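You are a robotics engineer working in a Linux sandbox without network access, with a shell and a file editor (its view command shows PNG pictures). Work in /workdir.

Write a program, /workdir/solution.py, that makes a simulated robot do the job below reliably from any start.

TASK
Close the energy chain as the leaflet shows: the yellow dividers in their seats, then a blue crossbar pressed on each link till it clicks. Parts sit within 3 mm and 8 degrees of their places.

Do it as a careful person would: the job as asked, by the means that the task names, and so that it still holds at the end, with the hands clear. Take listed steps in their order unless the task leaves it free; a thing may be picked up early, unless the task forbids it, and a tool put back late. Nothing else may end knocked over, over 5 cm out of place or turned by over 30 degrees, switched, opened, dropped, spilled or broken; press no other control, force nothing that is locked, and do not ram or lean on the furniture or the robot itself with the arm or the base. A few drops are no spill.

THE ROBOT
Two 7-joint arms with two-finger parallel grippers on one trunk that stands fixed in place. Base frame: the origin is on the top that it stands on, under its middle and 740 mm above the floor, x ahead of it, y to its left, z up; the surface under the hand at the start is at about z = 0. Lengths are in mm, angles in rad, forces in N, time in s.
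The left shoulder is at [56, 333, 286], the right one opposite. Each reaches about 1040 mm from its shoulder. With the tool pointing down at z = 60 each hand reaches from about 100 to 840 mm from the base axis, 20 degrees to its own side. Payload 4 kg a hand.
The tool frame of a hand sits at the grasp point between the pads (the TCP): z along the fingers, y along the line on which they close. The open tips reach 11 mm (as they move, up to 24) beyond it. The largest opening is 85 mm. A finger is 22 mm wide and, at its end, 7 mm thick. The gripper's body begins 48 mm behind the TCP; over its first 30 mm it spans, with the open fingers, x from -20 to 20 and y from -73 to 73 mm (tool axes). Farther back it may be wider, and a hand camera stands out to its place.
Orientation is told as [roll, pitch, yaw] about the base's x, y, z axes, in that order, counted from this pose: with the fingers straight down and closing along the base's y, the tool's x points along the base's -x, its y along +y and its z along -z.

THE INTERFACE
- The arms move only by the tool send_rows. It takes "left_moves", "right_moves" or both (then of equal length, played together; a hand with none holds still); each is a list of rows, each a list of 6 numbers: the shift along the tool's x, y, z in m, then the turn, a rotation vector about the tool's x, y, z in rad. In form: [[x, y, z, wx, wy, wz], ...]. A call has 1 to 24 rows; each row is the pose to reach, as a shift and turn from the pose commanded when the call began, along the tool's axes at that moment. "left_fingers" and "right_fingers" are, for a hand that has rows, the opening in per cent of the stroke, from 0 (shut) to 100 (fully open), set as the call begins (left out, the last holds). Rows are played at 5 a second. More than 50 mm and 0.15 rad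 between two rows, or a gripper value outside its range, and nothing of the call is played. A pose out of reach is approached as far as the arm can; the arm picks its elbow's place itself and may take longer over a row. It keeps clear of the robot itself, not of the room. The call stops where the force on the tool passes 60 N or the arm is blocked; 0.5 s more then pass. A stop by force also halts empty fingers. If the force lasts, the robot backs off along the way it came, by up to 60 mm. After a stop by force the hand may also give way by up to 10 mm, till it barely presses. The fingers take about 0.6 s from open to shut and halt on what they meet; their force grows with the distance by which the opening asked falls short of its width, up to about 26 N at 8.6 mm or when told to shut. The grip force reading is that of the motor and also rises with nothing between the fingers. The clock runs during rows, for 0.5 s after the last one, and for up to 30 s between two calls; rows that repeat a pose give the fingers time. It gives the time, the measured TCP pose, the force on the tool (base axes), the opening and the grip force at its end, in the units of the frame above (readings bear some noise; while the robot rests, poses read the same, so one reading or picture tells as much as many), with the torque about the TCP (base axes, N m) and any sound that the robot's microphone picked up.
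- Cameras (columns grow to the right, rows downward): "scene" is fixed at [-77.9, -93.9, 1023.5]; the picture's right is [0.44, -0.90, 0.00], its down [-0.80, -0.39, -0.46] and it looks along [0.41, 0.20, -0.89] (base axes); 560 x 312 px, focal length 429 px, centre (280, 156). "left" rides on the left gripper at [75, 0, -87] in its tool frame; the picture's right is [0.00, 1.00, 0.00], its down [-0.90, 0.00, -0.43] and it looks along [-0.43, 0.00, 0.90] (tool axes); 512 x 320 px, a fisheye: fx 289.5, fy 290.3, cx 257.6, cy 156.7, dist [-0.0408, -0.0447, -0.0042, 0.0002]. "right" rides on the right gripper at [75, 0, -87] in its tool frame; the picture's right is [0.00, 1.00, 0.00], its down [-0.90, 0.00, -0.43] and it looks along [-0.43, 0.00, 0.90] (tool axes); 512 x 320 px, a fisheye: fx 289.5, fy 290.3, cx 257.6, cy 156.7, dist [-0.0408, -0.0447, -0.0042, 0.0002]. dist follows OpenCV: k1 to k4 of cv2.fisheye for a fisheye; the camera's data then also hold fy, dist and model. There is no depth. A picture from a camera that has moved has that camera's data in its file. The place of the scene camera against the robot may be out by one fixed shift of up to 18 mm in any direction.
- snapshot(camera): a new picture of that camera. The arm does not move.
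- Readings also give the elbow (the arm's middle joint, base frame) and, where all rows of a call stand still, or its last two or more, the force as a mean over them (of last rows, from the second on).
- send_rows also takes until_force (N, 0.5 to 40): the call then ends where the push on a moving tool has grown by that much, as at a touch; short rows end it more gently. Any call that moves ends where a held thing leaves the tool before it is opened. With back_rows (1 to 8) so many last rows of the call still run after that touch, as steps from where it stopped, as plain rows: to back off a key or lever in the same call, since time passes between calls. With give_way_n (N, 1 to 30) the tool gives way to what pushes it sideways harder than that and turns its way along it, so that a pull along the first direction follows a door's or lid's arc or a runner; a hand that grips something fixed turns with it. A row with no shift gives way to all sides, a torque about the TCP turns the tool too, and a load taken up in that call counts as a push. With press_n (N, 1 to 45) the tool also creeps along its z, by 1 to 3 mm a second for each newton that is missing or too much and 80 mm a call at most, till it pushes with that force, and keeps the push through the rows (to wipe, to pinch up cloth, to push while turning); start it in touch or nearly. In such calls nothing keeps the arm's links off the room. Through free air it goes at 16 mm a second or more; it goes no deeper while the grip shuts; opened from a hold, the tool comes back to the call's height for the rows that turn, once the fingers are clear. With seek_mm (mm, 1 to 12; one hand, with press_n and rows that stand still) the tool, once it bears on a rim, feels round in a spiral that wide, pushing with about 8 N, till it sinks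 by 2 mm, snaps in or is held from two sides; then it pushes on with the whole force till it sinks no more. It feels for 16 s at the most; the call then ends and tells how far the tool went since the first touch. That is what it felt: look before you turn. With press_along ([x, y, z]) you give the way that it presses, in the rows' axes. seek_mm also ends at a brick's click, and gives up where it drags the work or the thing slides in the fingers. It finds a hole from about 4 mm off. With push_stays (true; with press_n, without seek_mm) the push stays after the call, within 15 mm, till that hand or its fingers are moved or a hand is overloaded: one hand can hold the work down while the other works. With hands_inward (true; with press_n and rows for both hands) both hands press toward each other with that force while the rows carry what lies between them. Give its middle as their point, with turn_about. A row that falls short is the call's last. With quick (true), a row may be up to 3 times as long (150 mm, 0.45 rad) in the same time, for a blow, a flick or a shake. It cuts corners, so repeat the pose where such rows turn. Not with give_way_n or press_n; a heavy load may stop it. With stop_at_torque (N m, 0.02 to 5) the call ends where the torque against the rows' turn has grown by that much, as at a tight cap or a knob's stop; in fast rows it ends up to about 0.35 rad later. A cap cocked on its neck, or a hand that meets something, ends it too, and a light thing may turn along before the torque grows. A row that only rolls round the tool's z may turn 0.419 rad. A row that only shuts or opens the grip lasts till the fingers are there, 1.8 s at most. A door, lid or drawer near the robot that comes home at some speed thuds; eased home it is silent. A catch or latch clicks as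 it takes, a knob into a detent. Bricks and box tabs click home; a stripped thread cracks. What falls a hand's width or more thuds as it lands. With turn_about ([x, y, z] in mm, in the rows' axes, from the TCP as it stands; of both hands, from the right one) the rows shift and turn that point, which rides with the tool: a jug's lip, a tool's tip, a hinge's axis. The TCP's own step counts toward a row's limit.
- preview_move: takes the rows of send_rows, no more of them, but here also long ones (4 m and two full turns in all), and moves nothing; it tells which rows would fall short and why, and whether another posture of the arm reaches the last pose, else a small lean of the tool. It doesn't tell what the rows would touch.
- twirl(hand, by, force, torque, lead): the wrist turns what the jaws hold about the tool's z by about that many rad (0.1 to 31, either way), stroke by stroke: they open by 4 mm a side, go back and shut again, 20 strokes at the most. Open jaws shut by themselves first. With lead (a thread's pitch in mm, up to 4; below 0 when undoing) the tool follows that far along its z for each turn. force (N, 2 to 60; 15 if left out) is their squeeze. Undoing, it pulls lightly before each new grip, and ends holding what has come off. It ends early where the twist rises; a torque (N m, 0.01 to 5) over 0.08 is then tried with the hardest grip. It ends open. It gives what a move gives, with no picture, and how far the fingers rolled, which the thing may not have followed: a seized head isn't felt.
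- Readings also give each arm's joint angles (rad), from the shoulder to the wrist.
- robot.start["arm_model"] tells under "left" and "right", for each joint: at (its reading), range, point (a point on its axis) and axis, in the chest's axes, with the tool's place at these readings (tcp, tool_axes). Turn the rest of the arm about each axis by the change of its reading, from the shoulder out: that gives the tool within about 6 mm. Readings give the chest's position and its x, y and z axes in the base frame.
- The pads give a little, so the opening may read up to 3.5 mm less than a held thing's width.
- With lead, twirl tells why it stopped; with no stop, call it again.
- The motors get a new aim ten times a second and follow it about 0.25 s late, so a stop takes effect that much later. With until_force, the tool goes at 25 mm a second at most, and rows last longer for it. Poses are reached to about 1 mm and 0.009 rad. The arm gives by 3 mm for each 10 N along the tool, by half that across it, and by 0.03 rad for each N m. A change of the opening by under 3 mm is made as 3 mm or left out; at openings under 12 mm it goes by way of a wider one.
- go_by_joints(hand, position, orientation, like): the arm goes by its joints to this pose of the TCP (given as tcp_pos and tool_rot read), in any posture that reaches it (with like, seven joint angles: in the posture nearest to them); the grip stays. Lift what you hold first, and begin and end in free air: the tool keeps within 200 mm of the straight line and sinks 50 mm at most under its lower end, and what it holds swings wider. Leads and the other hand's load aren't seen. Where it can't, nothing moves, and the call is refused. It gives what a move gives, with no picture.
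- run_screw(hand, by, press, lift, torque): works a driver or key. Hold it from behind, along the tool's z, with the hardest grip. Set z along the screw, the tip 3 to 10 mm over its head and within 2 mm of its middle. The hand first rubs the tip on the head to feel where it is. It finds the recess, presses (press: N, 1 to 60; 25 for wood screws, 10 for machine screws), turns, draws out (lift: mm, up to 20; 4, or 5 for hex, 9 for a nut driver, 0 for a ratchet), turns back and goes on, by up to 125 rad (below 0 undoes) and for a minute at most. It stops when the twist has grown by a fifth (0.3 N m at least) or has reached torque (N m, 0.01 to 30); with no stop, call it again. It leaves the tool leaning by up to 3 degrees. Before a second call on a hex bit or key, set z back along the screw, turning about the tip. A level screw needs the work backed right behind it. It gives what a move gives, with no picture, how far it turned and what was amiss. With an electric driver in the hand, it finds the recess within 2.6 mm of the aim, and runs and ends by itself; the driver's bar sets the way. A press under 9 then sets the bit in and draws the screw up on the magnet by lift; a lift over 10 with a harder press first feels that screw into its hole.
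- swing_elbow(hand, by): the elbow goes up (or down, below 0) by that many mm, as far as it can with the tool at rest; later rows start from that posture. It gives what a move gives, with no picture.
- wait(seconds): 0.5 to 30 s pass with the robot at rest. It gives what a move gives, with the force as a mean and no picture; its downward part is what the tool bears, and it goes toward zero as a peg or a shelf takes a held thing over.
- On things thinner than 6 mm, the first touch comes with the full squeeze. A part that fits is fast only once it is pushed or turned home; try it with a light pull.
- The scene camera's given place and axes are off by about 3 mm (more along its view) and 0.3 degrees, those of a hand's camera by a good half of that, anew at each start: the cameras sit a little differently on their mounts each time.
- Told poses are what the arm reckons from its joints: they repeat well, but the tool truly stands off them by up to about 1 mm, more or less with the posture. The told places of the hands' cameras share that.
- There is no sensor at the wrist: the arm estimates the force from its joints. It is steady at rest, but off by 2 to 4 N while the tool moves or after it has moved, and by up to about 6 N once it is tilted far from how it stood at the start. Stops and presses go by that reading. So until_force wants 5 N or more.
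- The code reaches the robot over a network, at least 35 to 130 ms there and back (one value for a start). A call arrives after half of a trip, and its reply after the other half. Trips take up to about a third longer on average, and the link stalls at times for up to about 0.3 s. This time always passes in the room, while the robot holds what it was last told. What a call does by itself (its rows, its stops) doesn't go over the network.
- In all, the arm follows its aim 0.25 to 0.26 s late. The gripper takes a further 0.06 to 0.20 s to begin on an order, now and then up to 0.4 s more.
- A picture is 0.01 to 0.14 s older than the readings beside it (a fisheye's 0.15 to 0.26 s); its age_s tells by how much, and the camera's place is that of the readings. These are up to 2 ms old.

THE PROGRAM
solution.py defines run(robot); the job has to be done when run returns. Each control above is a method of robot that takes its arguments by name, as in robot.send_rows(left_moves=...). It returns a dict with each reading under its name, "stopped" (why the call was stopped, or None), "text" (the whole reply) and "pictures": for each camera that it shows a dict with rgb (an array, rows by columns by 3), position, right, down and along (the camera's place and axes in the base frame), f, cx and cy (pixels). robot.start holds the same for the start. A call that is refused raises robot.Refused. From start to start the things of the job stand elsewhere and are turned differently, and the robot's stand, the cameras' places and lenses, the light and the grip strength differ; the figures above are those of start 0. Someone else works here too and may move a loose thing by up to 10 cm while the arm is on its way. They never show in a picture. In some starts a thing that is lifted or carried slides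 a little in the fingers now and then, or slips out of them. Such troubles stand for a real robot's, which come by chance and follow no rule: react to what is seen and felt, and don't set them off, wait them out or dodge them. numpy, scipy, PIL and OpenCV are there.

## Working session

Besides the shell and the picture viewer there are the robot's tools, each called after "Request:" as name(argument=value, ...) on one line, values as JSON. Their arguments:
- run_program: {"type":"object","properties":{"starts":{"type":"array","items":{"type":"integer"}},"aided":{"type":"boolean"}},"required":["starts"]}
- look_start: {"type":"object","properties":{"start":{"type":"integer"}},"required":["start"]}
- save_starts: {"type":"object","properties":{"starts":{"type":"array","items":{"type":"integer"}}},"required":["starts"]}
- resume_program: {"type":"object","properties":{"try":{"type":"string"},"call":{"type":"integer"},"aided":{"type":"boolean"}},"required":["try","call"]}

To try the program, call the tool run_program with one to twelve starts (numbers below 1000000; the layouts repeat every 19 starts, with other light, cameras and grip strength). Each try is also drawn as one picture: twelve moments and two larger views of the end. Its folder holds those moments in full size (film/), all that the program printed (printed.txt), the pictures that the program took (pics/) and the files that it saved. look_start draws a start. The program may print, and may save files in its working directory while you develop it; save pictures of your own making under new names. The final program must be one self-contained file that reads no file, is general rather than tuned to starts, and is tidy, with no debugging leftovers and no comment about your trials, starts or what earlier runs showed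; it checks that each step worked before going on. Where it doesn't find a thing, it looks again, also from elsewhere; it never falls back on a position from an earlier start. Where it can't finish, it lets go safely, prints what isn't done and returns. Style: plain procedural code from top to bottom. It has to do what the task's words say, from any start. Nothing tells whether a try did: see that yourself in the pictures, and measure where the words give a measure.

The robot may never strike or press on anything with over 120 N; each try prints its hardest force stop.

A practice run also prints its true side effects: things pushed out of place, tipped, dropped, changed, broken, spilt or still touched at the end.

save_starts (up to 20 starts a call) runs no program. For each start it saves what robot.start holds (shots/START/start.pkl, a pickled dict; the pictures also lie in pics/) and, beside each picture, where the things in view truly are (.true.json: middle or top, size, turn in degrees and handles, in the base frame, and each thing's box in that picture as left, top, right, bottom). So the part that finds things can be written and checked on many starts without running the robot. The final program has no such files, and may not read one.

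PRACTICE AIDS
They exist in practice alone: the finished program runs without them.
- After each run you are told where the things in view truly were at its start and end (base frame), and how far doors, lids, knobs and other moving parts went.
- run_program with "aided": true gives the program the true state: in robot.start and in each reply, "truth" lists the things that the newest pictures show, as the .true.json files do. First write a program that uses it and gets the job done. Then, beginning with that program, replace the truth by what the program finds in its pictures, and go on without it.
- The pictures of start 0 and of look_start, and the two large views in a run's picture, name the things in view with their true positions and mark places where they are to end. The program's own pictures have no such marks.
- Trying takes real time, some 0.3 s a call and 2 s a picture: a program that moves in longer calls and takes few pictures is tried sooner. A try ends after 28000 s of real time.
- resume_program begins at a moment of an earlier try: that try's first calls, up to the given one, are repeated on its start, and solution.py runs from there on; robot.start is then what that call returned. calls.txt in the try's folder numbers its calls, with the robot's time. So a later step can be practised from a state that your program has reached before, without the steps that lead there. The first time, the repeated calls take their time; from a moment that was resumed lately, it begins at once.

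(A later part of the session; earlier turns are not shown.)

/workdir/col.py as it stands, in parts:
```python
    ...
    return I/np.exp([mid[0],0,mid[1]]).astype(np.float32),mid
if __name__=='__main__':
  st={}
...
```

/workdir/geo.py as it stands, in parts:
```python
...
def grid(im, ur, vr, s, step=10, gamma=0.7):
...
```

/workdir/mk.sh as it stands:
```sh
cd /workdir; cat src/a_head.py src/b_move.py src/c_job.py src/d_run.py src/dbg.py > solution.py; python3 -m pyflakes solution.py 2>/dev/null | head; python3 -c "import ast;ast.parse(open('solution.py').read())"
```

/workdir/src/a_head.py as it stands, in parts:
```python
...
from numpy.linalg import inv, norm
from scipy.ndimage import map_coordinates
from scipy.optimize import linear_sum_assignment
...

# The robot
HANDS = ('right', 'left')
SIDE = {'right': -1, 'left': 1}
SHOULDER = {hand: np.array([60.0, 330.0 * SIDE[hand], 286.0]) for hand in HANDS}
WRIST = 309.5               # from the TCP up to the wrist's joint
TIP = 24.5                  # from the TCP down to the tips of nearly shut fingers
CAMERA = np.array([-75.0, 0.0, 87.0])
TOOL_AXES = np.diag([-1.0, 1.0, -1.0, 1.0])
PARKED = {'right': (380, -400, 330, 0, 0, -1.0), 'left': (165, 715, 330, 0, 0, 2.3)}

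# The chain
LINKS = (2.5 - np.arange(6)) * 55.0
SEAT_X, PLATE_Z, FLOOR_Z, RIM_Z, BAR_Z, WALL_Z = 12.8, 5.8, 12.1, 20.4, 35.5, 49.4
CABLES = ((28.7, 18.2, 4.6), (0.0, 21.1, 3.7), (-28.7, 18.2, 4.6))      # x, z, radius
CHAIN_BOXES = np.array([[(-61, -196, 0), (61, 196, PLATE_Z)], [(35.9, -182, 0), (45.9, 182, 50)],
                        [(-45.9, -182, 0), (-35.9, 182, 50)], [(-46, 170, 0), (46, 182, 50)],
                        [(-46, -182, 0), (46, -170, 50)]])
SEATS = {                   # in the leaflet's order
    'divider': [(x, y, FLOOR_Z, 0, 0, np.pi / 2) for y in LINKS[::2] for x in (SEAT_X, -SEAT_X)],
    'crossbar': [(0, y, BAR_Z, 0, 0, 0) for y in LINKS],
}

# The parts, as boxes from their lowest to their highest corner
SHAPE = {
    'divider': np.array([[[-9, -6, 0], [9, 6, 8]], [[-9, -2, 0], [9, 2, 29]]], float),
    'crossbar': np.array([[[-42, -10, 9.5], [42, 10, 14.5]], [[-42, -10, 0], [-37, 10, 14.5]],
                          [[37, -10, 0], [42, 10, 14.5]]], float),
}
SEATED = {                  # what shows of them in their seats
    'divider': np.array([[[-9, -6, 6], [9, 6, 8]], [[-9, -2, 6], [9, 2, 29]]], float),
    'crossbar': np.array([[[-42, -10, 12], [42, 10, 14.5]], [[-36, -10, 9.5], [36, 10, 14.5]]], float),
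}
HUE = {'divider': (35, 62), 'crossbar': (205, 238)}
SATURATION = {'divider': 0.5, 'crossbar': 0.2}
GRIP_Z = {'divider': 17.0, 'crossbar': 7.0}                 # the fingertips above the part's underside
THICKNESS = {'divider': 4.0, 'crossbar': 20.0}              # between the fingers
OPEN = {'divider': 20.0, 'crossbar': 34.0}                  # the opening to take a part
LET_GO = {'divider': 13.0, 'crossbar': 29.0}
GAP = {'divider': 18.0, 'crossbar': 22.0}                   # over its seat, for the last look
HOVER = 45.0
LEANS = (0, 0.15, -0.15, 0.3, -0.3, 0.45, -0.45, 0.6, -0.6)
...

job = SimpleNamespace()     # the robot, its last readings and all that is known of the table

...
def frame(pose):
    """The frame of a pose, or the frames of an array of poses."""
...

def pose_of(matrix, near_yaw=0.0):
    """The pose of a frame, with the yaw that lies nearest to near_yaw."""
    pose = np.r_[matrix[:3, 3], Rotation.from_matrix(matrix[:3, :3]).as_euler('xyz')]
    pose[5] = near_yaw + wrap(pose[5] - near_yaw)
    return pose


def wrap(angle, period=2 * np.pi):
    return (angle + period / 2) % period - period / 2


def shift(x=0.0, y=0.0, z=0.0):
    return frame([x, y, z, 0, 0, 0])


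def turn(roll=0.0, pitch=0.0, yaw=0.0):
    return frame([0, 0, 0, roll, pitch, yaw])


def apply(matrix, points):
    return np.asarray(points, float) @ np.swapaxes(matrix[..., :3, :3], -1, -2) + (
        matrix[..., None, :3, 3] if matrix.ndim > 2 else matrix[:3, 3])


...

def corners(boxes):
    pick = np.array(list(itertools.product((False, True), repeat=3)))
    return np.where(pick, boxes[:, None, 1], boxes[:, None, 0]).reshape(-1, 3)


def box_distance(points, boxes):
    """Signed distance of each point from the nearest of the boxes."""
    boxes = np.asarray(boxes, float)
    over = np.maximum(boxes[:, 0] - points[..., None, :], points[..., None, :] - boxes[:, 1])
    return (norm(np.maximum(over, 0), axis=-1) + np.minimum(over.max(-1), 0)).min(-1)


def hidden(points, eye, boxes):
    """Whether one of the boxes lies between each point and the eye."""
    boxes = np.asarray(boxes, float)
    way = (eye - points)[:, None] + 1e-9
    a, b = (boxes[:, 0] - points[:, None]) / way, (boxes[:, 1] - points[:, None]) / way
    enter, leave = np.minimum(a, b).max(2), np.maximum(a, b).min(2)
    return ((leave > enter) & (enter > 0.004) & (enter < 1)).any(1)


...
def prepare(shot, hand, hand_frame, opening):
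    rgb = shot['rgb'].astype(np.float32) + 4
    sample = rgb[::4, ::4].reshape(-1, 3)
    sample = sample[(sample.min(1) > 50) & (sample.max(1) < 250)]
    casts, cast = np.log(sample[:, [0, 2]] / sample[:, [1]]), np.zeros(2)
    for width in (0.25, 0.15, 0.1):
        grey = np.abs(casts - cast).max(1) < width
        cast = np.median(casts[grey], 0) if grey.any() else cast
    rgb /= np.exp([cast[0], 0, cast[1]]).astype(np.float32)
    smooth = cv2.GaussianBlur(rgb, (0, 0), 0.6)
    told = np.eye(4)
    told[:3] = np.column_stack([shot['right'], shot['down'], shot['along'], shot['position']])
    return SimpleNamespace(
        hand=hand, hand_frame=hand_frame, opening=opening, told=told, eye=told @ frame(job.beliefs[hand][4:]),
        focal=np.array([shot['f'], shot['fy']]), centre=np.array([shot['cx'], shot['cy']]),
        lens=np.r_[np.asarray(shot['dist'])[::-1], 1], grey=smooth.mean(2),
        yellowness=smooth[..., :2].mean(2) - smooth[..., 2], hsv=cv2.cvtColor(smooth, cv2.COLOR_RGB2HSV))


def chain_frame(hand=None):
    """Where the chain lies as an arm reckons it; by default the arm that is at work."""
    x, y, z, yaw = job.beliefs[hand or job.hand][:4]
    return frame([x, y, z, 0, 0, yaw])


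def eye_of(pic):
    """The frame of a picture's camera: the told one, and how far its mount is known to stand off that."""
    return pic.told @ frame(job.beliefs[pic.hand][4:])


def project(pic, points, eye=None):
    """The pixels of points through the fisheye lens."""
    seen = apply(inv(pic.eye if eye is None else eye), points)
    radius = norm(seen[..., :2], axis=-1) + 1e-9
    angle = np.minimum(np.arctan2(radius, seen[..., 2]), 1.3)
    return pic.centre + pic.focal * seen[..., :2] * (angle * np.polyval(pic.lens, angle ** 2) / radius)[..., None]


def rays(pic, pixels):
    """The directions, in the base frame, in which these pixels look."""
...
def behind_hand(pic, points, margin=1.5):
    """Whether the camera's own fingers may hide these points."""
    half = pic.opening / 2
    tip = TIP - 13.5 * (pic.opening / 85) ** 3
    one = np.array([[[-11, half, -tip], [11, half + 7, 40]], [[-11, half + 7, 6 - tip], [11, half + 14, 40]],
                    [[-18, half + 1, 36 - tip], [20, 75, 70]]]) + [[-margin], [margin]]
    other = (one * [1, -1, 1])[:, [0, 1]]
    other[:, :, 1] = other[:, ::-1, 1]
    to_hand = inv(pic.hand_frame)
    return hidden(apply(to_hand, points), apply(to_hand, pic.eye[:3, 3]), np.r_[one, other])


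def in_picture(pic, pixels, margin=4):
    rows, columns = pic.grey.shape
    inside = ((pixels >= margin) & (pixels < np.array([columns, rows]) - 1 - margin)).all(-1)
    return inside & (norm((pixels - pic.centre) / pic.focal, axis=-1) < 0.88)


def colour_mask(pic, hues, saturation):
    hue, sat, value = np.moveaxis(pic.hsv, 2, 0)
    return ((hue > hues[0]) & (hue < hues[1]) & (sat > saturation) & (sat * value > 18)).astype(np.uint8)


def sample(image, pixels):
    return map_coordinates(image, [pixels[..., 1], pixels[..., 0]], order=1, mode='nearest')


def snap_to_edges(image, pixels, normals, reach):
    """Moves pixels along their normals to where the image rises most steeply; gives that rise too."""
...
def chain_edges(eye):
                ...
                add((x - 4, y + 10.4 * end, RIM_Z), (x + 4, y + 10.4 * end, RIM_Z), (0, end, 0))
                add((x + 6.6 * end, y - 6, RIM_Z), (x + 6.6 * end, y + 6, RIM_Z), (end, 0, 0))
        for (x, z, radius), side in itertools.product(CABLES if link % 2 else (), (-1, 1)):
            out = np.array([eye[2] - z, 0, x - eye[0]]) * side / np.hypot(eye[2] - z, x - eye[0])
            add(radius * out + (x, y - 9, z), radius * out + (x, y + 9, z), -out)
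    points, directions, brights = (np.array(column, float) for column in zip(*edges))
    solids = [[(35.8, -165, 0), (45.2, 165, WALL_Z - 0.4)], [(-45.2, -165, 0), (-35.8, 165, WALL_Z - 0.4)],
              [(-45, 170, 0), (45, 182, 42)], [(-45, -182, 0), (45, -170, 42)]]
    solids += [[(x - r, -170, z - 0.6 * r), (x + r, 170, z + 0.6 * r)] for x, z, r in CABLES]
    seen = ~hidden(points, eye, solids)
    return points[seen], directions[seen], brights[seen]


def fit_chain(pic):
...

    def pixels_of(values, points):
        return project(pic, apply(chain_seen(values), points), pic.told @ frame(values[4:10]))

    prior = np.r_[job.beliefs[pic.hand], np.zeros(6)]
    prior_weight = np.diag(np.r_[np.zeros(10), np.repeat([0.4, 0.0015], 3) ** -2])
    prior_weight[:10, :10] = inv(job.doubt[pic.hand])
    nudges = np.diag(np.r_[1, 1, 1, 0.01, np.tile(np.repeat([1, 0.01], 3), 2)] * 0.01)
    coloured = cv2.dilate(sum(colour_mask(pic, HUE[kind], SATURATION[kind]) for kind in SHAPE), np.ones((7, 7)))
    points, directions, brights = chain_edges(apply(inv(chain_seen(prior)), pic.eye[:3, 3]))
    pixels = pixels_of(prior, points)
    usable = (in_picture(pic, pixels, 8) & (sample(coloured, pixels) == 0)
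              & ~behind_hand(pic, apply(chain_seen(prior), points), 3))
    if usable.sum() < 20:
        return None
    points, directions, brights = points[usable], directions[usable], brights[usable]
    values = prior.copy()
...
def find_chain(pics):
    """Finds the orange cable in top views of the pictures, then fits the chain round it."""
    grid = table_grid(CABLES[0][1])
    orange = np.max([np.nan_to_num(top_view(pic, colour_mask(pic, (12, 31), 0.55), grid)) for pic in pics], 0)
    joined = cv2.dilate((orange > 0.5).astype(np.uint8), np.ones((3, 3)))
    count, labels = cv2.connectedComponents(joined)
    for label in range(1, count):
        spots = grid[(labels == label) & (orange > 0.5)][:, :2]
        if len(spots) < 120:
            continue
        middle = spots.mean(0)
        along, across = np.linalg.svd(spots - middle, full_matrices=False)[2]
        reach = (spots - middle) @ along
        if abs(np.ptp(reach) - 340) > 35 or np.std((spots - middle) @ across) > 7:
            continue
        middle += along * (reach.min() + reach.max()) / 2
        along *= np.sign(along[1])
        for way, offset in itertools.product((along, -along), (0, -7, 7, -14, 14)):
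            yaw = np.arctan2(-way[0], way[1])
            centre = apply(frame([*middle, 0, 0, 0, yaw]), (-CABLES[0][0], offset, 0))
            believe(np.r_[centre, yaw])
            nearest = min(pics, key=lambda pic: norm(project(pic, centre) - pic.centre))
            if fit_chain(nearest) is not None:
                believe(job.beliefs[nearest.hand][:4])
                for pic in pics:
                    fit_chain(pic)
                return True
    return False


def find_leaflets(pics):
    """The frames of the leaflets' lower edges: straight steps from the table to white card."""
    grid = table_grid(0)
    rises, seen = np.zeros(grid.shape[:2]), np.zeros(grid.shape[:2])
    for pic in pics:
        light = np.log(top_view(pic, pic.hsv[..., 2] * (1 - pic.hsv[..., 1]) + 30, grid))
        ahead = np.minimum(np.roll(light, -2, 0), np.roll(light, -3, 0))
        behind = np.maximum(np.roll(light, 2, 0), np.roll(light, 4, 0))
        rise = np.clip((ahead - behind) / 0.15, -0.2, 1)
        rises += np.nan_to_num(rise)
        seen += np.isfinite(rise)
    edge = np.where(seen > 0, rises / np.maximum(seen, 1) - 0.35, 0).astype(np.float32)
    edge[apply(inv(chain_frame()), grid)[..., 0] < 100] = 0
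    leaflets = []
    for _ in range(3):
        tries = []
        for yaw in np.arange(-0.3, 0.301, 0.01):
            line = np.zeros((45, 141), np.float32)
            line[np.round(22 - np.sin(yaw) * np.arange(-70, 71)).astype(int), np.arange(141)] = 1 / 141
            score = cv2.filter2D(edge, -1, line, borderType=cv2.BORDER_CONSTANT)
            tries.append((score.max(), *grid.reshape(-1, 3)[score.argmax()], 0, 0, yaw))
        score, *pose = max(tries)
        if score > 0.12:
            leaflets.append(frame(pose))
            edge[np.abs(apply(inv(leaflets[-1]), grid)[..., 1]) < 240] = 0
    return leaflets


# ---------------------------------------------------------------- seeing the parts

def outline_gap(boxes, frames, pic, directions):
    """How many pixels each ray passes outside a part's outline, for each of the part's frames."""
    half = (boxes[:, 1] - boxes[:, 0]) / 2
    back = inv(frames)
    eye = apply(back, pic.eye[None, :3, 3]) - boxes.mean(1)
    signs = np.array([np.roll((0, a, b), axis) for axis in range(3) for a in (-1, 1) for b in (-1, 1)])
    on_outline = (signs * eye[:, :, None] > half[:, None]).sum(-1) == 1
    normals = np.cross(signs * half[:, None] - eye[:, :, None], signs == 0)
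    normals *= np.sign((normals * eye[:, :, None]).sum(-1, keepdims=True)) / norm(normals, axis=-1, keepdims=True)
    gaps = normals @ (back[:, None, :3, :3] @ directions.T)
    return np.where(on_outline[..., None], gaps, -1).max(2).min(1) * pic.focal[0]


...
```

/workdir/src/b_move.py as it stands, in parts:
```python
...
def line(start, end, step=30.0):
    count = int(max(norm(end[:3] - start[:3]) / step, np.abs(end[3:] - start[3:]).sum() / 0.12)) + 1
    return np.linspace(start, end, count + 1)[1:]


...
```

View /workdir/v/a.png

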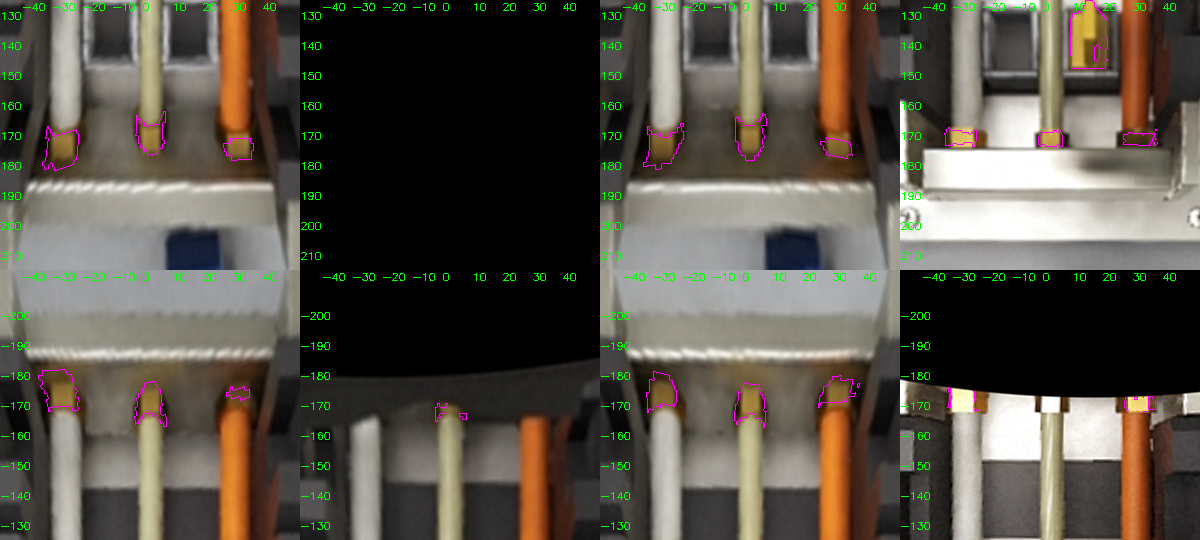

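```bash
cd /workdir && mkdir -p old && cp src/*.py old/ && rm -f src/t_*.py && python3 - <<'E'
s=open('src/a_head.py').read()
s=s[:s.index('# ---------------------------------------------------------------- seeing the parts')].rstrip()+'\n'
i=s.index('# The robot\n'); j=s.index('job = SimpleNamespace()')
s=s[:i]+'''# The robot
HANDS = ('right', 'left')
SIDE = {'right': -1, 'left': 1}
SHOULDER = {hand: np.array([60.0, 330.0 * SIDE[hand], 286.0]) for hand in HANDS}
UPPER_ARM, FOREARM = 420.8, 314.4
WRIST = 309.5               # from the TCP up to the wrist's joint
TIP = 24.5                  # from the TCP down to the tips of nearly shut fingers
WIDE = 85.0
CAMERA = np.array([-75.0, 0.0, 87.0])
TOOL_AXES = np.diag([-1.0, 1.0, -1.0, 1.0])
PARKED = {'right': (380, -400, 330, 0, 0, -1.0), 'left': (165, 715, 330, 0, 0, 2.3)}

# Solids are lists of boxes, each from its lowest to its highest corner
BRACKET = [[(-100, -26, 60), (72, 26, 100)]]
BODY = np.array(BRACKET + [[(-40, -40, 0), (40, 40, 60)], [(16, 286, 0), (104, 374, 350)],
                           [(16, -374, 0), (104, -286, 350)]])
CARD = np.array([[(0, -212, -5), (300, 212, 305)]])         # a leaflet and what it hides
CARD_LEAN = 0.54

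# The chain
LINKS = (2.5 - np.arange(6)) * 55.0
SEAT_X, PLATE_Z, FLOOR_Z, RIM_Z, BAR_Z, WALL_Z = 12.8, 5.8, 12.1, 20.4, 35.5, 49.4
CABLES = ((28.7, 18.2, 4.6), (0.0, 21.1, 3.7), (-28.7, 18.2, 4.6))      # x, z, radius
SEATS = {                   # in the leaflet's order
    'divider': [(x, y, FLOOR_Z, 0, 0, np.pi / 2) for y in LINKS[::2] for x in (SEAT_X, -SEAT_X)],
    'crossbar': [(0, y, BAR_Z, 0, 0, 0) for y in LINKS],
}
NUTS = np.array([[(x - 7, y - 6, z - 7), (x + 7, y + 6, z + 7)] for x, z, _ in CABLES for y in (-172, 172)])
CHAIN = np.array([[(-61, -200, 0), (61, 200, PLATE_Z)], [(-36, -165, 0), (36, 165, FLOOR_Z)],
                  [(35.9, -188, 0), (45.9, 188, WALL_Z)], [(-45.9, -188, 0), (-35.9, 188, WALL_Z)],
                  [(-40, 177, 0), (40, 190, 32)], [(-40, -190, 0), (40, -177, 32)], *NUTS]
                 + [[(x - r, -177, z - r), (x + r, 177, z + r)] for x, z, r in CABLES]
                 + [[(-21, y - 11, 0), (21, y + 11, RIM_Z)] for y in LINKS[::2]])

# The parts
SHAPE = {
    'divider': np.array([[(-9, -6, 0), (9, 6, 8)], [(-9, -2, 0), (9, 2, 29)]], float),
    'crossbar': np.array([[(-42, -10, 9.5), (42, 10, 14.5)], [(-42, -10, 0), (-37, 10, 14.5)],
                          [(37, -10, 0), (42, 10, 14.5)]]),
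}
SEATED = {                  # what shows of them in their seats
    'divider': np.array([[(-9, -6, 6), (9, 6, 8)], [(-9, -2, 6), (9, 2, 29)]], float),
    'crossbar': np.array([[(-42, -10, 12), (42, 10, 14.5)], [(-36, -10, 9.5), (36, 10, 14.5)]]),
}
MIDDLE = {'divider': np.array([0, 0, 11.0]), 'crossbar': np.array([0, 0, 10.0])}
HUE = {'divider': (35, 62), 'crossbar': (205, 238)}
SATURATION = {'divider': 0.5, 'crossbar': 0.2}
SIZE = {'divider': 20.0, 'crossbar': 44.0}                  # the root of the area that a part shows
GRIP_Z = {'divider': 17.0, 'crossbar': 7.0}                 # the fingertips above the part's underside
THICKNESS = {'divider': 4.0, 'crossbar': 20.0}              # between the fingers
PRESS = {'divider': 12.0, 'crossbar': 30.0}                 # N, to push a part home
LEANS = (0, 0.15, -0.15, 0.3, -0.3, 0.45, -0.45, 0.6, -0.6)
RESTS = {                   # how a part can rest: height, roll, pitch, and the grips it takes to stand it up
    'divider': ((0, 0, 0, 0), (7.4, 1.76, 0, 1), (9, 0, np.pi / 2, 1)),
    'crossbar': ((0, 0, 0, 0), (42, 0, np.pi / 2, 1), (10, np.pi / 2, 0, 2), (14.5, np.pi, 0, 2)),
}
HOVER = 45.0                # over a part or its place, on the way there and back
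GAP = 20.0                  # over its place, for the last look at a held part
LET_GO = 9.0                # how far the fingers open from a part

'''+s[j:]
s=s.replace("from scipy.ndimage import map_coordinates","from scipy.ndimage import gaussian_filter, label, map_coordinates")
i=s.index('def pose_of('); j=s.index('def wrap(')
s=s[:i]+'''def pose_of(matrix, near_yaw=0.0):
    """The pose of a frame, or the poses of frames, with the yaw that lies nearest to near_yaw."""
    roll = np.arctan2(matrix[..., 2, 1], matrix[..., 2, 2])
    pitch = -np.arcsin(np.clip(matrix[..., 2, 0], -1, 1))
    yaw = near_yaw + wrap(np.arctan2(matrix[..., 1, 0], matrix[..., 0, 0]) - near_yaw)
    return np.concatenate([matrix[..., :3, 3], np.stack([roll, pitch, yaw], -1)], -1)


'''+s[j:]
s=s.replace('''def wrap(angle, period=2 * np.pi):
    return (angle + period / 2) % period - period / 2''','''def wrap(angle):
    return (angle + np.pi) % (2 * np.pi) - np.pi''')
s=s.replace('''    return frame([0, 0, 0, roll, pitch, yaw])
''','''    return frame(np.stack(np.broadcast_arrays(0, 0, 0, roll, pitch, yaw), -1))


def both_ways(place):
    """A part fits its place just as well when it is turned by half a turn."""
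    return place @ turn(yaw=(0, np.pi))
''')
i=s.index('def corners('); j=s.index('def box_distance(')
s=s[:i]+'''def grown(boxes, margin):
    return np.asarray(boxes) + [[-margin], [margin]]


def points_in(boxes, step=6.0):
    """Points spread evenly through the boxes, just inside their faces."""
    return np.vstack([list(itertools.product(*[np.linspace(a, b, int((b - a) / step) + 2) for a, b in box.T]))
                      for box in grown(boxes, -0.7)])


'''+s[j:]
s=s.replace('''    return ((leave > enter) & (enter > 0.004) & (enter < 1)).any(1)
''','''    return ((leave > enter) & (leave > 0.004) & (enter < 1)).any(1)


def screened(points, eye, solids):
    """The same for a list of solids, each with its frame."""
    return np.any([np.zeros(len(points), bool)] + [hidden(apply(inv(place), points), apply(inv(place), eye), boxes)
                                                   for place, boxes in solids], 0)


def rod_distance(points, start, end, radius):
    along = np.subtract(end, start)
    share = np.clip((points - start) @ along / (along @ along), 0, 1)
    return norm(points - start - share[..., None] * along, axis=-1) - radius
''')
s=s.replace("[[(x - r, -170, z - 0.6 * r), (x + r, 170, z + 0.6 * r)] for x, z, r in CABLES]","[[(x - 0.7 * r, -170, z - 0.6 * r), (x + 0.7 * r, 170, z + 0.6 * r)] for x, z, r in CABLES]")
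s=s.replace('''    one = np.array([[[-11, half, -tip], [11, half + 7, 40]], [[-11, half + 7, 6 - tip], [11, half + 14, 40]],
                    [[-18, half + 1, 36 - tip], [20, 75, 70]]]) + [[-margin], [margin]]
    other = (one * [1, -1, 1])[:, [0, 1]]
    other[:, :, 1] = other[:, ::-1, 1]
    to_hand = inv(pic.hand_frame)
    return hidden(apply(to_hand, points), apply(to_hand, pic.eye[:3, 3]), np.r_[one, other])
''','''    finger = grown([[(-11, half, -tip), (11, half + 7, 40)], [(-11, half + 7, 6 - tip), (11, half + 14, 40)],
                    [(-18, half + 1, 36 - tip), (20, 75, 70)]], margin)
    return screened(points, pic.eye[:3, 3], [(pic.hand_frame, np.r_[finger, finger * (1, -1, 1)])])
''').replace("(pic.opening / 85) ** 3","(pic.opening / WIDE) ** 3")
s=s.replace('''    return SimpleNamespace(
        hand=hand,''','''    pic = SimpleNamespace(
        hand=hand,''').replace('''hsv=cv2.cvtColor(smooth, cv2.COLOR_RGB2HSV))
''','''hsv=cv2.cvtColor(smooth, cv2.COLOR_RGB2HSV))
    pic.masks = {kind: cv2.morphologyEx(colour_mask(pic, HUE[kind], SATURATION[kind]), cv2.MORPH_CLOSE, np.ones((3, 3)))
                 for kind in SHAPE}
    return pic
''')
s=s.replace("cv2.dilate(sum(colour_mask(pic, HUE[kind], SATURATION[kind]) for kind in SHAPE), np.ones((7, 7)))","cv2.dilate(sum(pic.masks.values()), np.ones((7, 7)))")
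s=s.replace('''    for label in range(1, count):
        spots = grid[(labels == label) & (orange > 0.5)][:, :2]''','''    for patch in range(1, count):
        spots = grid[(labels == patch) & (orange > 0.5)][:, :2]''')
s=s.replace('''            leaflets.append(frame(pose))
            edge[np.abs(apply(inv(leaflets[-1]), grid)[..., 1]) < 240] = 0''','''            leaflets.append(frame(pose))
            edge[np.abs(apply(inv(frame(pose)), grid)[..., 1]) < 240] = 0''')
open('src/a_head.py','w').write(s)
E
cat > src/a_parts.py <<'E'


# ---------------------------------------------------------------- seeing the parts

def seat_frame(kind, number):
    return chain_frame() @ frame(SEATS[kind][number])


def middle_of(part):
    return apply(part.frame, MIDDLE[part.kind])


def fixtures(margin=0.0):
    """The solids that may stand between a camera and a part."""
    cards = [(leaflet @ turn(pitch=CARD_LEAN), CARD) for leaflet in job.leaflets]
    return [(np.eye(4), grown(BODY, 3 * margin)), (chain_frame(), grown(CHAIN, margin))] + cards


def lookalikes(kind):
    """The solids of a part's colour that belong to the chain."""
    solids = [(seat_frame(*seat), grown(SEATED[kind], 1.5)) for seat in job.seated if seat[0] == kind]
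    return solids + [(chain_frame(), grown(NUTS, 1.5))] * (kind == 'divider')


def unseen(pic, points, margin=0.0):
    return (~in_picture(pic, project(pic, points), 2) | behind_hand(pic, points)
            | screened(points, pic.eye[:3, 3], fixtures(margin)))


def unexplained(pic, kind, solids):
    """The mask of a part's colour without what these solids account for."""
    mask = pic.masks[kind].copy()
    rows, columns = np.nonzero(mask)
    eye = pic.eye[:3, 3]
    mask[rows, columns] = ~screened(eye + 900 * rays(pic, np.c_[columns, rows]), eye, solids)
    return mask


def find_blobs(pic, kind, mask):
    """The patches of a mask: their pixels, and the rays through their middles and their outlines."""
    colour = pic.yellowness if kind == 'divider' else -pic.yellowness
    blobs = []
    for contour in cv2.findContours(mask, cv2.RETR_EXTERNAL, cv2.CHAIN_APPROX_NONE)[0]:
        if cv2.contourArea(contour) < 15:
            continue
        pixels = contour[:, 0].astype(float)
        inward = (np.roll(pixels, -2, 0) - np.roll(pixels, 2, 0))[:, ::-1] * [1, -1]
        inward /= norm(inward, axis=1, keepdims=True) + 1e-9
        snapped, rise = snap_to_edges(colour, pixels - 0.5 * inward, inward, 1.75)
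        blobs.append(SimpleNamespace(mask=cv2.drawContours(np.zeros_like(mask), [contour], 0, 1, -1),
                                     middle=rays(pic, pixels.mean(0)), outline=rays(pic, snapped[rise > 3])))
    return blobs


def spots_of(pic, kind, solids):
    """The patches of a part's colour that could be things on the table: each with its place and size."""
    eye, spots = pic.eye[:3, 3], []
    for blob in find_blobs(pic, kind, unexplained(pic, kind, solids)):
        distance = (MIDDLE[kind][2] - eye[2]) / min(blob.middle[2], -0.01)
        spot = eye + blob.middle * distance
        x, y, _ = apply(inv(chain_frame()), spot)
        covers = [solid for solid in fixtures() if len(solid[1]) < len(CHAIN)]
        if spot[0] > -60 and x < 370 and abs(y) < 470 and not screened(spot[None], eye, covers)[0]:
            spots.append((blob, spot, np.sqrt(blob.mask.sum()) * distance / pic.focal[0] / SIZE[kind]))
    return spots


def view_of(pic, blobs, point, solids):
    """The rays through the outlines of blobs at a point, but for those that something else may have drawn."""
    eye = pic.eye[:3, 3]
    outline = np.vstack([np.zeros((0, 3))] + [blob.outline for blob in blobs])
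    drawn = unseen(pic, eye + norm(point - eye) * outline, 1.0)
    drawn |= screened(eye + 900 * outline, eye, [(place, grown(boxes, 1.0)) for place, boxes in solids])
    return pic, outline[~drawn][::1 + np.sum(~drawn) // 120]


def outline_gap(boxes, frames, pic, directions):
    """How many pixels each ray passes outside a part's outline, for each of the part's frames."""
    half = (boxes[:, 1] - boxes[:, 0]) / 2
    back = inv(frames)
    eye = apply(back, pic.eye[None, :3, 3]) - boxes.mean(1)
    signs = np.array([np.roll((0, a, b), axis) for axis in range(3) for a in (-1, 1) for b in (-1, 1)])
    on_outline = (signs * eye[:, :, None] > half[:, None]).sum(-1) == 1
    normals = np.cross(signs * half[:, None] - eye[:, :, None], signs == 0)
    normals *= np.sign((normals * eye[:, :, None]).sum(-1, keepdims=True)) / norm(normals, axis=-1, keepdims=True)
    gaps = normals @ (back[:, None, :3, :3] @ directions.T)
    return np.where(on_outline[..., None], gaps, -1).max(2).min(1) * pic.focal[0]


def coverage(kind, boxes, place, pics):
    """How much of a part at a place the pictures could show, and how much of that has its colour."""
    points = apply(place, points_in(boxes))
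    seen = np.concatenate([~unseen(pic, points) for pic in pics])
    coloured = np.concatenate([sample(pic.masks[kind], project(pic, points)) for pic in pics])
    return seen.mean(), coloured[seen].sum() / max(seen.sum(), 1)


def fit_part(kind, boxes, views, starts, pivot, spread):
    """Moves a part from each of its start frames till its outline meets the rays; gives the best fit or None.

    It moves along and about the axes of pivot, and spread tells how far it may stray in each of the six.
    """
    def gaps_of(frames):
        return np.hstack([outline_gap(boxes, frames.reshape(-1, 4, 4), pic, outline) for pic, outline in views])

    if sum(len(outline) for _, outline in views) < 10:
        return None
    free = np.flatnonzero(spread)
    stiffness = np.diag((0.5 / np.asarray(spread, float)[free]) ** 2)
    nudges = np.r_[np.zeros((1, 6)), np.diag(np.repeat([0.02, 0.001], 3))[free]]
    longest = np.repeat([10, 0.3], 3)[free]
    starts = inv(pivot) @ starts
    poses = np.zeros((len(starts), 6))
    for scale in np.geomspace(6, 0.6, 10):
        gaps = gaps_of(pivot @ frame(poses[:, None] + nudges) @ starts[:, None]).reshape(len(poses), len(nudges), -1)
        slopes = (gaps[:, 1:] - gaps[:, :1]) / nudges[1:].sum(1)[:, None]
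        weighted = slopes / (1 + (gaps[:, :1] / scale) ** 2)
        pull = weighted @ gaps[:, 0, :, None] + stiffness @ poses[:, free, None]
        step = np.linalg.solve(weighted @ np.swapaxes(slopes, 1, 2) + stiffness, pull)[..., 0]
        poses[:, free] -= np.clip(step, -longest, longest)
    frames = pivot @ frame(poses) @ starts
    gaps = gaps_of(frames)
    errors = np.minimum(np.abs(gaps), 4)
    fits = []
    for index in np.argsort(errors.mean(1))[:8]:
        near = gaps[index] < 6
        seen, cover = coverage(kind, boxes, frames[index], [pic for pic, _ in views])
        misfit = errors[index, near].mean() if near.sum() >= 10 else 4.0
        fits.append(SimpleNamespace(kind=kind, frame=frames[index], misfit=misfit, cover=cover, seen=seen, sure=False,
                                    doubt=errors[index].mean() + 2 * (1 - cover) + (1 - seen)))
    return min(fits, key=lambda fit: fit.doubt - (1 - fit.seen) / 2)


def fit_near(pic, kind, boxes, starts, pivot, spread):
    """Fits a part to the outlines that lie where it is expected, which is the first of the starts."""
    solids = lookalikes(kind)
    blobs = find_blobs(pic, kind, unexplained(pic, kind, solids))
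    _, outline = view_of(pic, blobs, apply(starts[0], MIDDLE[kind]), solids)
    near = np.abs(outline_gap(boxes, starts[:1], pic, outline)[0]) < 14
    return fit_part(kind, boxes, [(pic, outline[near])], starts, pivot, spread)


def standing_parts(pic, kind):
    """The parts of a kind that one picture shows standing on the table."""
    parts, solids = [], lookalikes(kind)
    for blob, spot, size in spots_of(pic, kind, solids):
        if 0.55 < size < 1.6 and box_distance(apply(inv(chain_frame()), spot), CHAIN[:1]) > 8:
            foot = shift(*spot[:2], chain_frame(pic.hand)[2, 3])
            part = fit_part(kind, SHAPE[kind], [view_of(pic, [blob], spot, solids)],
                            foot @ turn(yaw=np.arange(6) * np.pi / 6), foot, (50, 50, 0, 0, 0, 3))
            if part is not None and part.misfit < 0.9 and part.cover > 0.75:
                part.doubt += norm(spot - pic.eye[:3, 3]) / 200
                parts.append(part)
    return parts


def likely_frames(kind, cells, spots):
    """Frames in which a part fits well into the space that the pictures leave for it."""
    dice = np.random.default_rng(0)
    poses = np.c_[dice.choice(spots[cells], 30000), dice.uniform(-np.pi, np.pi, (30000, 3))]
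    poses[:, 4] = np.arcsin(poses[:, 4] / np.pi)
    for index, (_, roll, pitch, _) in enumerate(RESTS[kind]):
        poses[index::10, 3:5] = roll, pitch
    frames = frame(poses) @ shift(*-MIDDLE[kind])
    points = (apply(frames, points_in(SHAPE[kind], 12)) - spots[0, 0, 0]) / (spots[1, 1, 1] - spots[0, 0, 0])
    fill = map_coordinates(gaussian_filter(cells * 1.0, 0.8), np.moveaxis(points, -1, 0), order=0).mean(1)
    return frames[np.argsort(-fill)[:400:8]], frames[np.argsort(-fill)[:30]]


def lying_parts(pics, kind, point):
    """The parts of a kind round a point, however they lie, from pictures taken from several sides."""
    spots = np.moveaxis(np.mgrid[-70:71:2.5, -70:71:2.5, 1:90:2.5], 0, -1) + (point[0], point[1], 0)
    pixels = [project(pic, spots) for pic in pics]
    parts, solids, open_cells = [], lookalikes(kind), np.ones(spots.shape[:3], bool)
    for _ in range(3):
        masks = [unexplained(pic, kind, solids) for pic in pics]
        cells = open_cells & (sum(sample(mask, where) for mask, where in zip(masks, pixels)) >= 2)
        for pic, where in zip(pics, pixels):
            cells[cells] = (sample(pic.masks[kind], where[cells]) > 0) | unseen(pic, spots[cells])
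        lumps, _ = label(cells, np.ones((3, 3, 3)))
        sizes = np.bincount(lumps[cells], minlength=1)
        if sizes.max() < 25:
            break
        cells = lumps == sizes.argmax()
        middle = spots[cells].mean(0)
        views = [view_of(pic, [blob for blob in find_blobs(pic, kind, mask) if sample(blob.mask, where[cells]).any()],
                         middle, solids) for pic, mask, where in zip(pics, masks, pixels)]
        part = fit_part(kind, SHAPE[kind], views, np.vstack(likely_frames(kind, cells, spots)), shift(*middle),
                        (50, 50, 50, 3, 3, 3))
        log('lying', kind, sizes.max(), middle, part and (pose_of(part.frame), part.misfit, part.cover, part.seen))
        if part is not None and part.misfit < 0.9 and part.cover > 0.85:
            part.sure = True
            parts.append(part)
            solids.append((part.frame, grown(SHAPE[kind], 2)))
        else:
            open_cells &= ~cells
    return parts
E
cat > lib.py <<'E'
import pickle,sys,time,glob,os,json
def log(*a): print(*a)
for f in ('a_head','a_parts','b_move','c_job'): exec(open(f'/workdir/src/{f}.py').read())
from PIL import Image
import warnings; warnings.simplefilter('ignore')
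np.set_printoptions(suppress=True,precision=2,linewidth=200,legacy='1.25')
def corners(boxes):
    pick = np.array(list(itertools.product((False, True), repeat=3)))
    return np.where(pick, boxes[:, None, 1], boxes[:, None, 0]).reshape(-1, 3)
def load(run,n):
    d=glob.glob(f'/workdir/runs/{run}')[0]
    t,state=pickle.load(open(f'{d}/shot{n:03d}.pkl','rb'))
    if 'seated' not in state: job.seated=set()
    vars(job).update(state)
    p=prepare(*t); p.rgb=t[0]['rgb']; return p
def canvas(p,box=(0,0,512,320),s=1):
    im=cv2.resize(p.rgb[box[1]:box[3],box[0]:box[2]],None,fx=s,fy=s,interpolation=cv2.INTER_CUBIC)
    def px(q): return ((np.asarray(q)-box[:2]+0.5)*s-0.5)
    return im,px
def around(p,point,r=50,s=3):
    u=np.clip(project(p,np.asarray(point,float)),r,(512-r,320-r)).astype(int)
    return canvas(p,(u[0]-r,u[1]-r,u[0]+r,u[1]+r),s)
def dots(im,q,c=(255,0,255),r=1):
    for u in q:
        if np.isfinite(u).all() and np.abs(u).max()<5000: cv2.circle(im,tuple(np.round(u*16).astype(int).tolist()),int(r*16),c,-1,cv2.LINE_AA,4)
def wire(im,px,p,kind,F,c=(255,0,0)):
    for b in SHAPE[kind]:
        C=apply(F,corners(b[None])); q=px(project(p,C))
        for i in range(8):
            for k in (1,2,4):
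                if not i&k: cv2.line(im,tuple(np.round(q[i]*16).astype(int).tolist()),tuple(np.round(q[i|k]*16).astype(int).tolist()),c,1,cv2.LINE_AA,4)
def tag(im,t): cv2.putText(im,str(t),(3,14),0,0.5,(255,0,255),1,cv2.LINE_AA); return im
def sheet(ims,cols=3,out='v/a.png'):
    ims=list(ims)
    while len(ims)%cols: ims.append(ims[0]*0)
    Image.fromarray(np.vstack([np.hstack(ims[k:k+cols]) for k in range(0,len(ims),cols)])).save('/workdir/'+out)
if __name__=='__main__':
    sheet([tag(canvas(load(sys.argv[1],int(n)))[0],n) for n in sys.argv[2:]])
E
cat > t.py <<'E'
from lib import *
for st in (1,2,3,4,5,7,8,9):
    run=f'010_start{st}'
    load(run,7); state=dict(vars(job))
    pics=[load(run,n) for n in range(7)]
    t=time.time(); ok=find_chain(pics); job.leaflets=find_leaflets(pics); job.seated=set()
    parts=[]
    for p in pics:
        p.eye=eye_of(p)
        for k in SHAPE:
            for f in standing_parts(p,k):
                same=[o for o in parts if o.kind==k and norm(middle_of(o)-middle_of(f))<19]
                f.n=1+sum(o.n for o in same)
                parts=[o for o in parts if not any(o is s for s in same)]
                b=min(same+[f],key=lambda x:x.doubt); b.n=f.n; parts.append(b)
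    print(st,ok,job.beliefs['right'][:7],job.beliefs['left'][:3],round(time.time()-t,1))
    for k in SHAPE:
        print('  ',k,' '.join('(%d,%d n%d m%.2f c%.2f d%.1f)'%(*apply(inv(chain_frame()),middle_of(f))[:2],f.n,f.misfit,f.cover,f.doubt) for f in parts if f.kind==k))
E
python3 t.py
```

```text
1 True [305.02 157.58  -0.21   0.    -0.01   0.02  -0.88] [309.09 156.67  -0.25] 3.8
   divider (-96,53 n1 m0.34 c0.79 d3.0) (-141,8 n1 m0.45 c0.80 d3.2) (126,-417 n2 m0.54 c0.81 d3.2) (80,-316 n3 m0.33 c0.88 d2.6) (5,-249 n2 m0.49 c0.83 d3.0) (90,156 n4 m0.30 c0.83 d2.6)
   crossbar (186,-242 n2 m0.34 c1.00 d2.5) (-183,-75 n2 m0.31 c0.98 d2.5) (145,-47 n3 m0.30 c0.99 d2.4) (140,55 n3 m0.34 c0.99 d2.5) (152,180 n3 m0.32 c1.00 d2.4) (86,291 n3 m0.25 c0.94 d2.4)
2 True [308.89 255.49   0.38  -0.    -0.01  -0.     1.63] [308.97 255.47   0.09] 3.8
   divider (100,106 n1 m0.52 c0.82 d3.1) (239,274 n2 m0.26 c0.81 d2.9) (127,-413 n3 m0.66 c0.77 d3.2) (56,-326 n1 m0.24 c0.88 d2.6) (-98,-288 n2 m0.19 c0.77 d2.7) (109,-187 n3 m0.17 c0.90 d2.6) (204,231 n3 m0.55 c0.85 d3.1)
   crossbar (31,288 n3 m0.11 c0.95 d2.2) (-191,-75 n2 m0.37 c0.97 d2.6) (-120,-62 n3 m0.26 c0.98 d2.5) (-116,110 n3 m0.24 c1.00 d2.3) (-214,203 n3 m0.23 c0.99 d2.5) (100,195 n3 m0.25 c1.00 d2.3)
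3 True [258.84 107.7   -0.87   0.    -0.02  -0.01  -4.02] [259.65 103.74  -0.41] 3.9
   divider (-195,-164 n1 m0.41 c0.81 d3.3) (-15,-298 n1 m0.58 c0.77 d3.1) (180,-113 n4 m0.34 c0.83 d2.7) (158,290 n3 m0.23 c0.86 d2.5)
   crossbar (166,-282 n2 m0.22 c1.00 d2.3) (123,-192 n3 m0.17 c1.00 d2.2) (135,-41 n3 m0.12 c1.00 d2.1) (160,59 n3 m0.26 c1.00 d2.3) (142,164 n3 m0.23 c1.00 d2.2) (27,265 n3 m0.15 c1.00 d2.1)
4 True [309.46 355.56  -0.21  -0.     0.02   0.08  -0.36] [309.54 354.52  -0.34] 4.0
   divider (-130,256 n1 m0.51 c0.81 d3.3) (99,252 n1 m0.53 c0.82 d3.2) (127,-418 n1 m0.62 c0.80 d3.2) (36,-329 n2 m0.34 c0.81 d2.7) (101,-178 n3 m0.36 c0.76 d2.9) (106,-105 n1 m0.33 c0.80 d2.7) (-169,-40 n3 m0.37 c0.82 d2.9)
   crossbar (-119,130 n2 m0.30 c0.98 d2.4) (-198,187 n2 m0.30 c0.96 d2.6) (97,-293 n3 m0.15 c1.00 d2.2) (-213,-129 n3 m0.32 c0.97 d2.6) (157,-52 n4 m0.18 c1.00 d2.3) (158,41 n3 m0.27 c0.99 d2.5)
5 True [261.37 107.8    0.65   0.    -0.02  -0.01   2.87] [262.66 105.16   0.28] 4.0
   divider (-161,-99 n1 m0.42 c0.80 d3.3) (126,-418 n2 m0.43 c0.94 d3.1) (-23,-260 n1 m0.28 c0.78 d3.2) (-116,-72 n1 m0.43 c0.76 d3.6) (197,-31 n3 m0.24 c0.92 d2.5) (150,95 n3 m0.26 c0.88 d2.5)
   crossbar (-159,4 n2 m0.23 c0.93 d2.6) (127,-55 n3 m0.15 c1.00 d2.1) (136,37 n4 m0.21 c1.00 d2.2) (140,148 n3 m0.16 c1.00 d2.1) (134,202 n3 m0.19 c1.00 d2.2) (41,251 n3 m0.13 c0.99 d2.1)
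7 True [310.77 454.65  -0.33  -0.    -0.11   0.09  -1.5 ] [308.37 452.86  -0.36] 3.8
   divider (-149,-308 n1 m0.58 c0.81 d3.4) (-200,154 n1 m0.75 c0.79 d3.4) (127,-412 n3 m0.56 c0.79 d3.1) (-190,-19 n3 m0.32 c0.79 d3.0)
   crossbar (217,257 n1 m0.20 c0.99 d2.4) (103,227 n2 m0.16 c0.98 d2.2) (-146,71 n2 m0.22 c0.95 d2.4) (134,67 n3 m0.24 c0.99 d2.3) (173,-272 n2 m0.26 c0.98 d2.5) (143,-26 n3 m0.28 c1.00 d2.4)
8 True [211.16 154.07   0.2   -0.     0.02   0.02   0.98] [210.86 152.78   0.08] 3.6
   divider (125,-420 n1 m0.50 c0.77 d3.1) (114,163 n2 m0.37 c0.87 d3.2) (134,-135 n1 m0.45 c0.84 d3.0)
   crossbar (138,-277 n3 m0.12 c1.00 d2.1) (146,-83 n3 m0.13 c1.00 d2.1) (137,-26 n3 m0.15 c0.97 d2.2) (-115,3 n4 m0.34 c0.97 d2.7) (-155,82 n3 m0.23 c0.97 d2.6) (-31,261 n3 m0.28 c0.97 d2.4)
9 True [259.93 157.52  -0.27   0.    -0.01  -0.02  -1.39] [260.89 156.48  -0.15] 3.2
   divider (125,-417 n1 m0.68 c0.86 d3.2) (-184,-193 n2 m0.21 c0.83 d2.8) (-21,-242 n1 m0.48 c0.81 d3.0) (147,90 n2 m0.30 c0.85 d2.6) (82,112 n1 m0.28 c0.80 d2.6) (-95,137 n2 m0.25 c0.85 d2.9)
   crossbar (46,-263 n3 m0.08 c0.99 d2.1) (-145,-125 n2 m0.34 c0.95 d2.7) (152,-101 n3 m0.23 c1.00 d2.2) (155,-7 n3 m0.21 c0.99 d2.3) (183,204 n3 m0.24 c1.00 d2.3) (109,233 n3 m0.17 c0.99 d2.2)
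```

```bash
cd /workdir && python3 - <<'E'
s=open('src/a_parts.py').read()
s=s.replace("np.concatenate([sample(pic.masks[kind], project(pic, points)) for pic in pics])","np.concatenate([sample(cv2.dilate(pic.masks[kind], None), project(pic, points)) for pic in pics])")
s=s.replace("part.misfit < 0.9 and part.cover > 0.75","part.misfit < 0.9 and part.cover > 0.85")
s=s.replace("if part is not None and part.misfit < 0.9 and part.cover > 0.85:\n            part.sure","if part is not None and part.misfit < 0.9 and part.cover > 0.9:\n            part.sure")
open('src/a_parts.py','w').write(s)
E
python3 t.py | grep -v crossbar
cat > t2.py <<'E'
from lib import *
import re
# close looks: standing fits in the hover pictures
for run in sorted(glob.glob('runs/010*'))+['runs/008_start0']:
    L=open(run+'/log.txt').read().split('\n'); out={'divider':[],'crossbar':[]}
    for a,b in zip(L,L[1:]):
        if b.startswith('close look'):
            n=int(re.search(r'shot (\d+)',a).group(1)); k=b.split()[2]
            if not run.endswith('0'): p=load(run[5:],n)
            else: continue
            spot=apply(p.hand_frame,(0,0,-70))
            fs=[f for f in standing_parts(p,k) if norm(middle_of(f)[:2]-spot[:2])<45]
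            out[k].append('%d:'%n+'/'.join('%.2f,%.2f,%.1f'%(f.misfit,f.cover,f.seen) for f in fs))
    print(run); [print('   ',' '.join(v)) for v in out.values()]
E
python3 t2.py
```

```text
1 True [305.02 157.58  -0.21   0.    -0.01   0.02  -0.88] [309.09 156.67  -0.25] 4.0
   divider (125,-414 n2 m0.75 c0.92 d2.9) (79,-314 n3 m0.29 c0.99 d2.3) (5,-248 n3 m0.37 c0.95 d2.4) (-145,11 n3 m0.42 c0.92 d2.7) (-96,53 n2 m0.34 c0.92 d2.7) (-101,129 n3 m0.37 c0.92 d2.6) (90,156 n4 m0.30 c0.99 d2.3)
2 True [308.89 255.49   0.38  -0.    -0.01  -0.     1.63] [308.97 255.47   0.09] 4.1
   divider (238,274 n2 m0.26 c0.96 d2.6) (128,-413 n3 m0.66 c0.92 d2.9) (56,-325 n2 m0.26 c1.00 d2.2) (-98,-288 n3 m0.19 c0.95 d2.4) (109,-186 n3 m0.33 c0.99 d2.4) (100,107 n3 m0.32 c0.95 d2.4) (204,231 n3 m0.54 c0.99 d2.8)
3 True [258.84 107.7   -0.87   0.    -0.02  -0.01  -4.02] [259.65 103.74  -0.41] 4.0
   divider (125,-416 n1 m0.74 c0.89 d3.0) (-15,-298 n1 m0.57 c0.98 d2.7) (-195,-166 n2 m0.40 c0.93 d2.9) (-128,20 n1 m0.57 c0.92 d3.1) (-133,61 n2 m0.62 c0.90 d3.0) (180,-113 n4 m0.34 c0.95 d2.5) (158,290 n3 m0.23 c0.99 d2.3)
4 True [309.46 355.56  -0.21  -0.     0.02   0.08  -0.36] [309.54 354.52  -0.34] 4.0
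   divider (-131,254 n2 m0.26 c0.88 d2.6) (99,251 n3 m0.39 c0.95 d2.5) (128,-414 n3 m0.72 c0.93 d2.9) (36,-329 n3 m0.33 c0.95 d2.4) (100,-180 n3 m0.43 c0.98 d2.5) (106,-105 n3 m0.33 c0.95 d2.4) (-169,-40 n4 m0.37 c0.95 d2.6)
5 True [261.37 107.8    0.65   0.    -0.02  -0.01   2.87] [262.66 105.16   0.28] 3.8
   divider (125,-417 n2 m0.74 c0.92 d2.9) (-22,-256 n3 m0.37 c0.95 d2.5) (-160,-101 n3 m0.32 c0.93 d2.7) (-117,-69 n2 m0.34 c0.89 d2.7) (197,-31 n3 m0.24 c1.00 d2.3) (150,95 n3 m0.26 c0.99 d2.3) (-170,150 n2 m0.29 c0.88 d2.8)
7 True [310.77 454.65  -0.33  -0.    -0.11   0.09  -1.5 ] [308.37 452.86  -0.36] 2.9
   divider (-9,263 n2 m0.32 c0.96 d2.3) (-199,154 n2 m0.59 c0.95 d3.0) (-147,-305 n3 m0.32 c0.87 d2.7) (127,-416 n3 m0.63 c0.93 d2.8) (15,-255 n3 m0.37 c0.92 d2.6) (-190,-19 n3 m0.32 c0.93 d2.7)
8 True [211.16 154.07   0.2   -0.     0.02   0.02   0.98] [210.86 152.78   0.08] 3.3
   divider (125,-420 n1 m0.50 c0.89 d2.9) (-163,-241 n1 m0.29 c0.92 d2.8) (135,-134 n3 m0.35 c0.95 d2.4) (114,162 n4 m0.25 c0.88 d2.5) (65,230 n2 m0.38 c0.94 d2.6) (117,244 n1 m0.31 c0.90 d2.6)
9 True [259.93 157.52  -0.27   0.    -0.01  -0.02  -1.39] [260.89 156.48  -0.15] 4.0
   divider (125,-417 n2 m0.68 c0.90 d3.1) (-184,-193 n2 m0.21 c0.98 d2.6) (-83,9 n1 m0.15 c0.93 d2.8) (-21,-240 n2 m0.33 c0.86 d2.6) (147,90 n3 m0.30 c1.00 d2.3) (82,112 n3 m0.26 c1.00 d2.2) (-94,136 n2 m0.48 c0.98 d2.6)
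runs/010_start1
    10:0.28,0.99,1.0 11:0.23,0.98,1.0 14:0.29,1.00,1.0 20:0.24,1.00,1.0 21:0.30,1.00,1.0 24:0.27,1.00,1.0 27:0.23,1.00,1.0 28:0.24,1.00,1.0 32:0.29,1.00,1.0
    35:0.23,1.00,1.0 38:0.17,1.00,1.0 41:0.30,0.97,1.0 44:0.22,1.00,1.0 47:0.20,1.00,1.0 50:0.15,0.98,1.0
runs/010_start2
    9:0.24,1.00,1.0 12:0.33,1.00,1.0 15:0.26,1.00,1.0 21:0.22,0.99,1.0 24:0.29,0.98,1.0 27:0.32,1.00,1.0
    30:0.24,1.00,1.0 33:0.19,1.00,1.0 36:0.44,0.87,1.0 39:0.17,1.00,1.0 42:0.26,1.00,1.0 45:0.22,1.00,1.0
runs/010_start3
    10:0.25,1.00,0.6/0.30,0.96,1.0 13:0.38,0.95,1.0 19:0.20,1.00,1.0 21:0.27,1.00,1.0 24:0.28,1.00,1.0 27: 28:0.22,1.00,1.0 31:
    
runs/010_start4
    9:0.31,1.00,1.0 12:0.25,0.99,1.0 15:0.22,1.00,1.0 21:
    
runs/010_start5
    10:0.30,1.00,1.0 12:0.33,1.00,1.0 15:0.20,0.95,1.0 18:0.38,0.90,1.0
    
runs/010_start7
    10:0.25,1.00,1.0 13:0.23,1.00,1.0 16:0.23,1.00,1.0 19:0.36,1.00,1.0 22:0.19,0.94,1.0 25:0.30,1.00,1.0
    28:0.18,1.00,1.0 31:0.25,1.00,1.0 34:0.19,1.00,1.0 37:0.17,1.00,1.0 40:0.21,1.00,1.0 43:0.17,1.00,1.0
runs/010_start8
    10:0.23,1.00,1.0 13:0.19,0.99,1.0 19:0.24,0.99,1.0 22:0.24,1.00,1.0 25:0.24,1.00,1.0 28:0.30,1.00,1.0
    31:0.51,0.96,1.0 32:0.46,0.96,1.0 35:0.25,1.00,1.0 38: 39: 40:0.21,1.00,1.0 43:0.21,1.00,1.0 46:0.16,1.00,1.0 49:0.14,1.00,1.0
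runs/010_start9
    10:0.22,1.00,1.0 13:0.26,1.00,1.0
    
runs/008_start0
    
    
```

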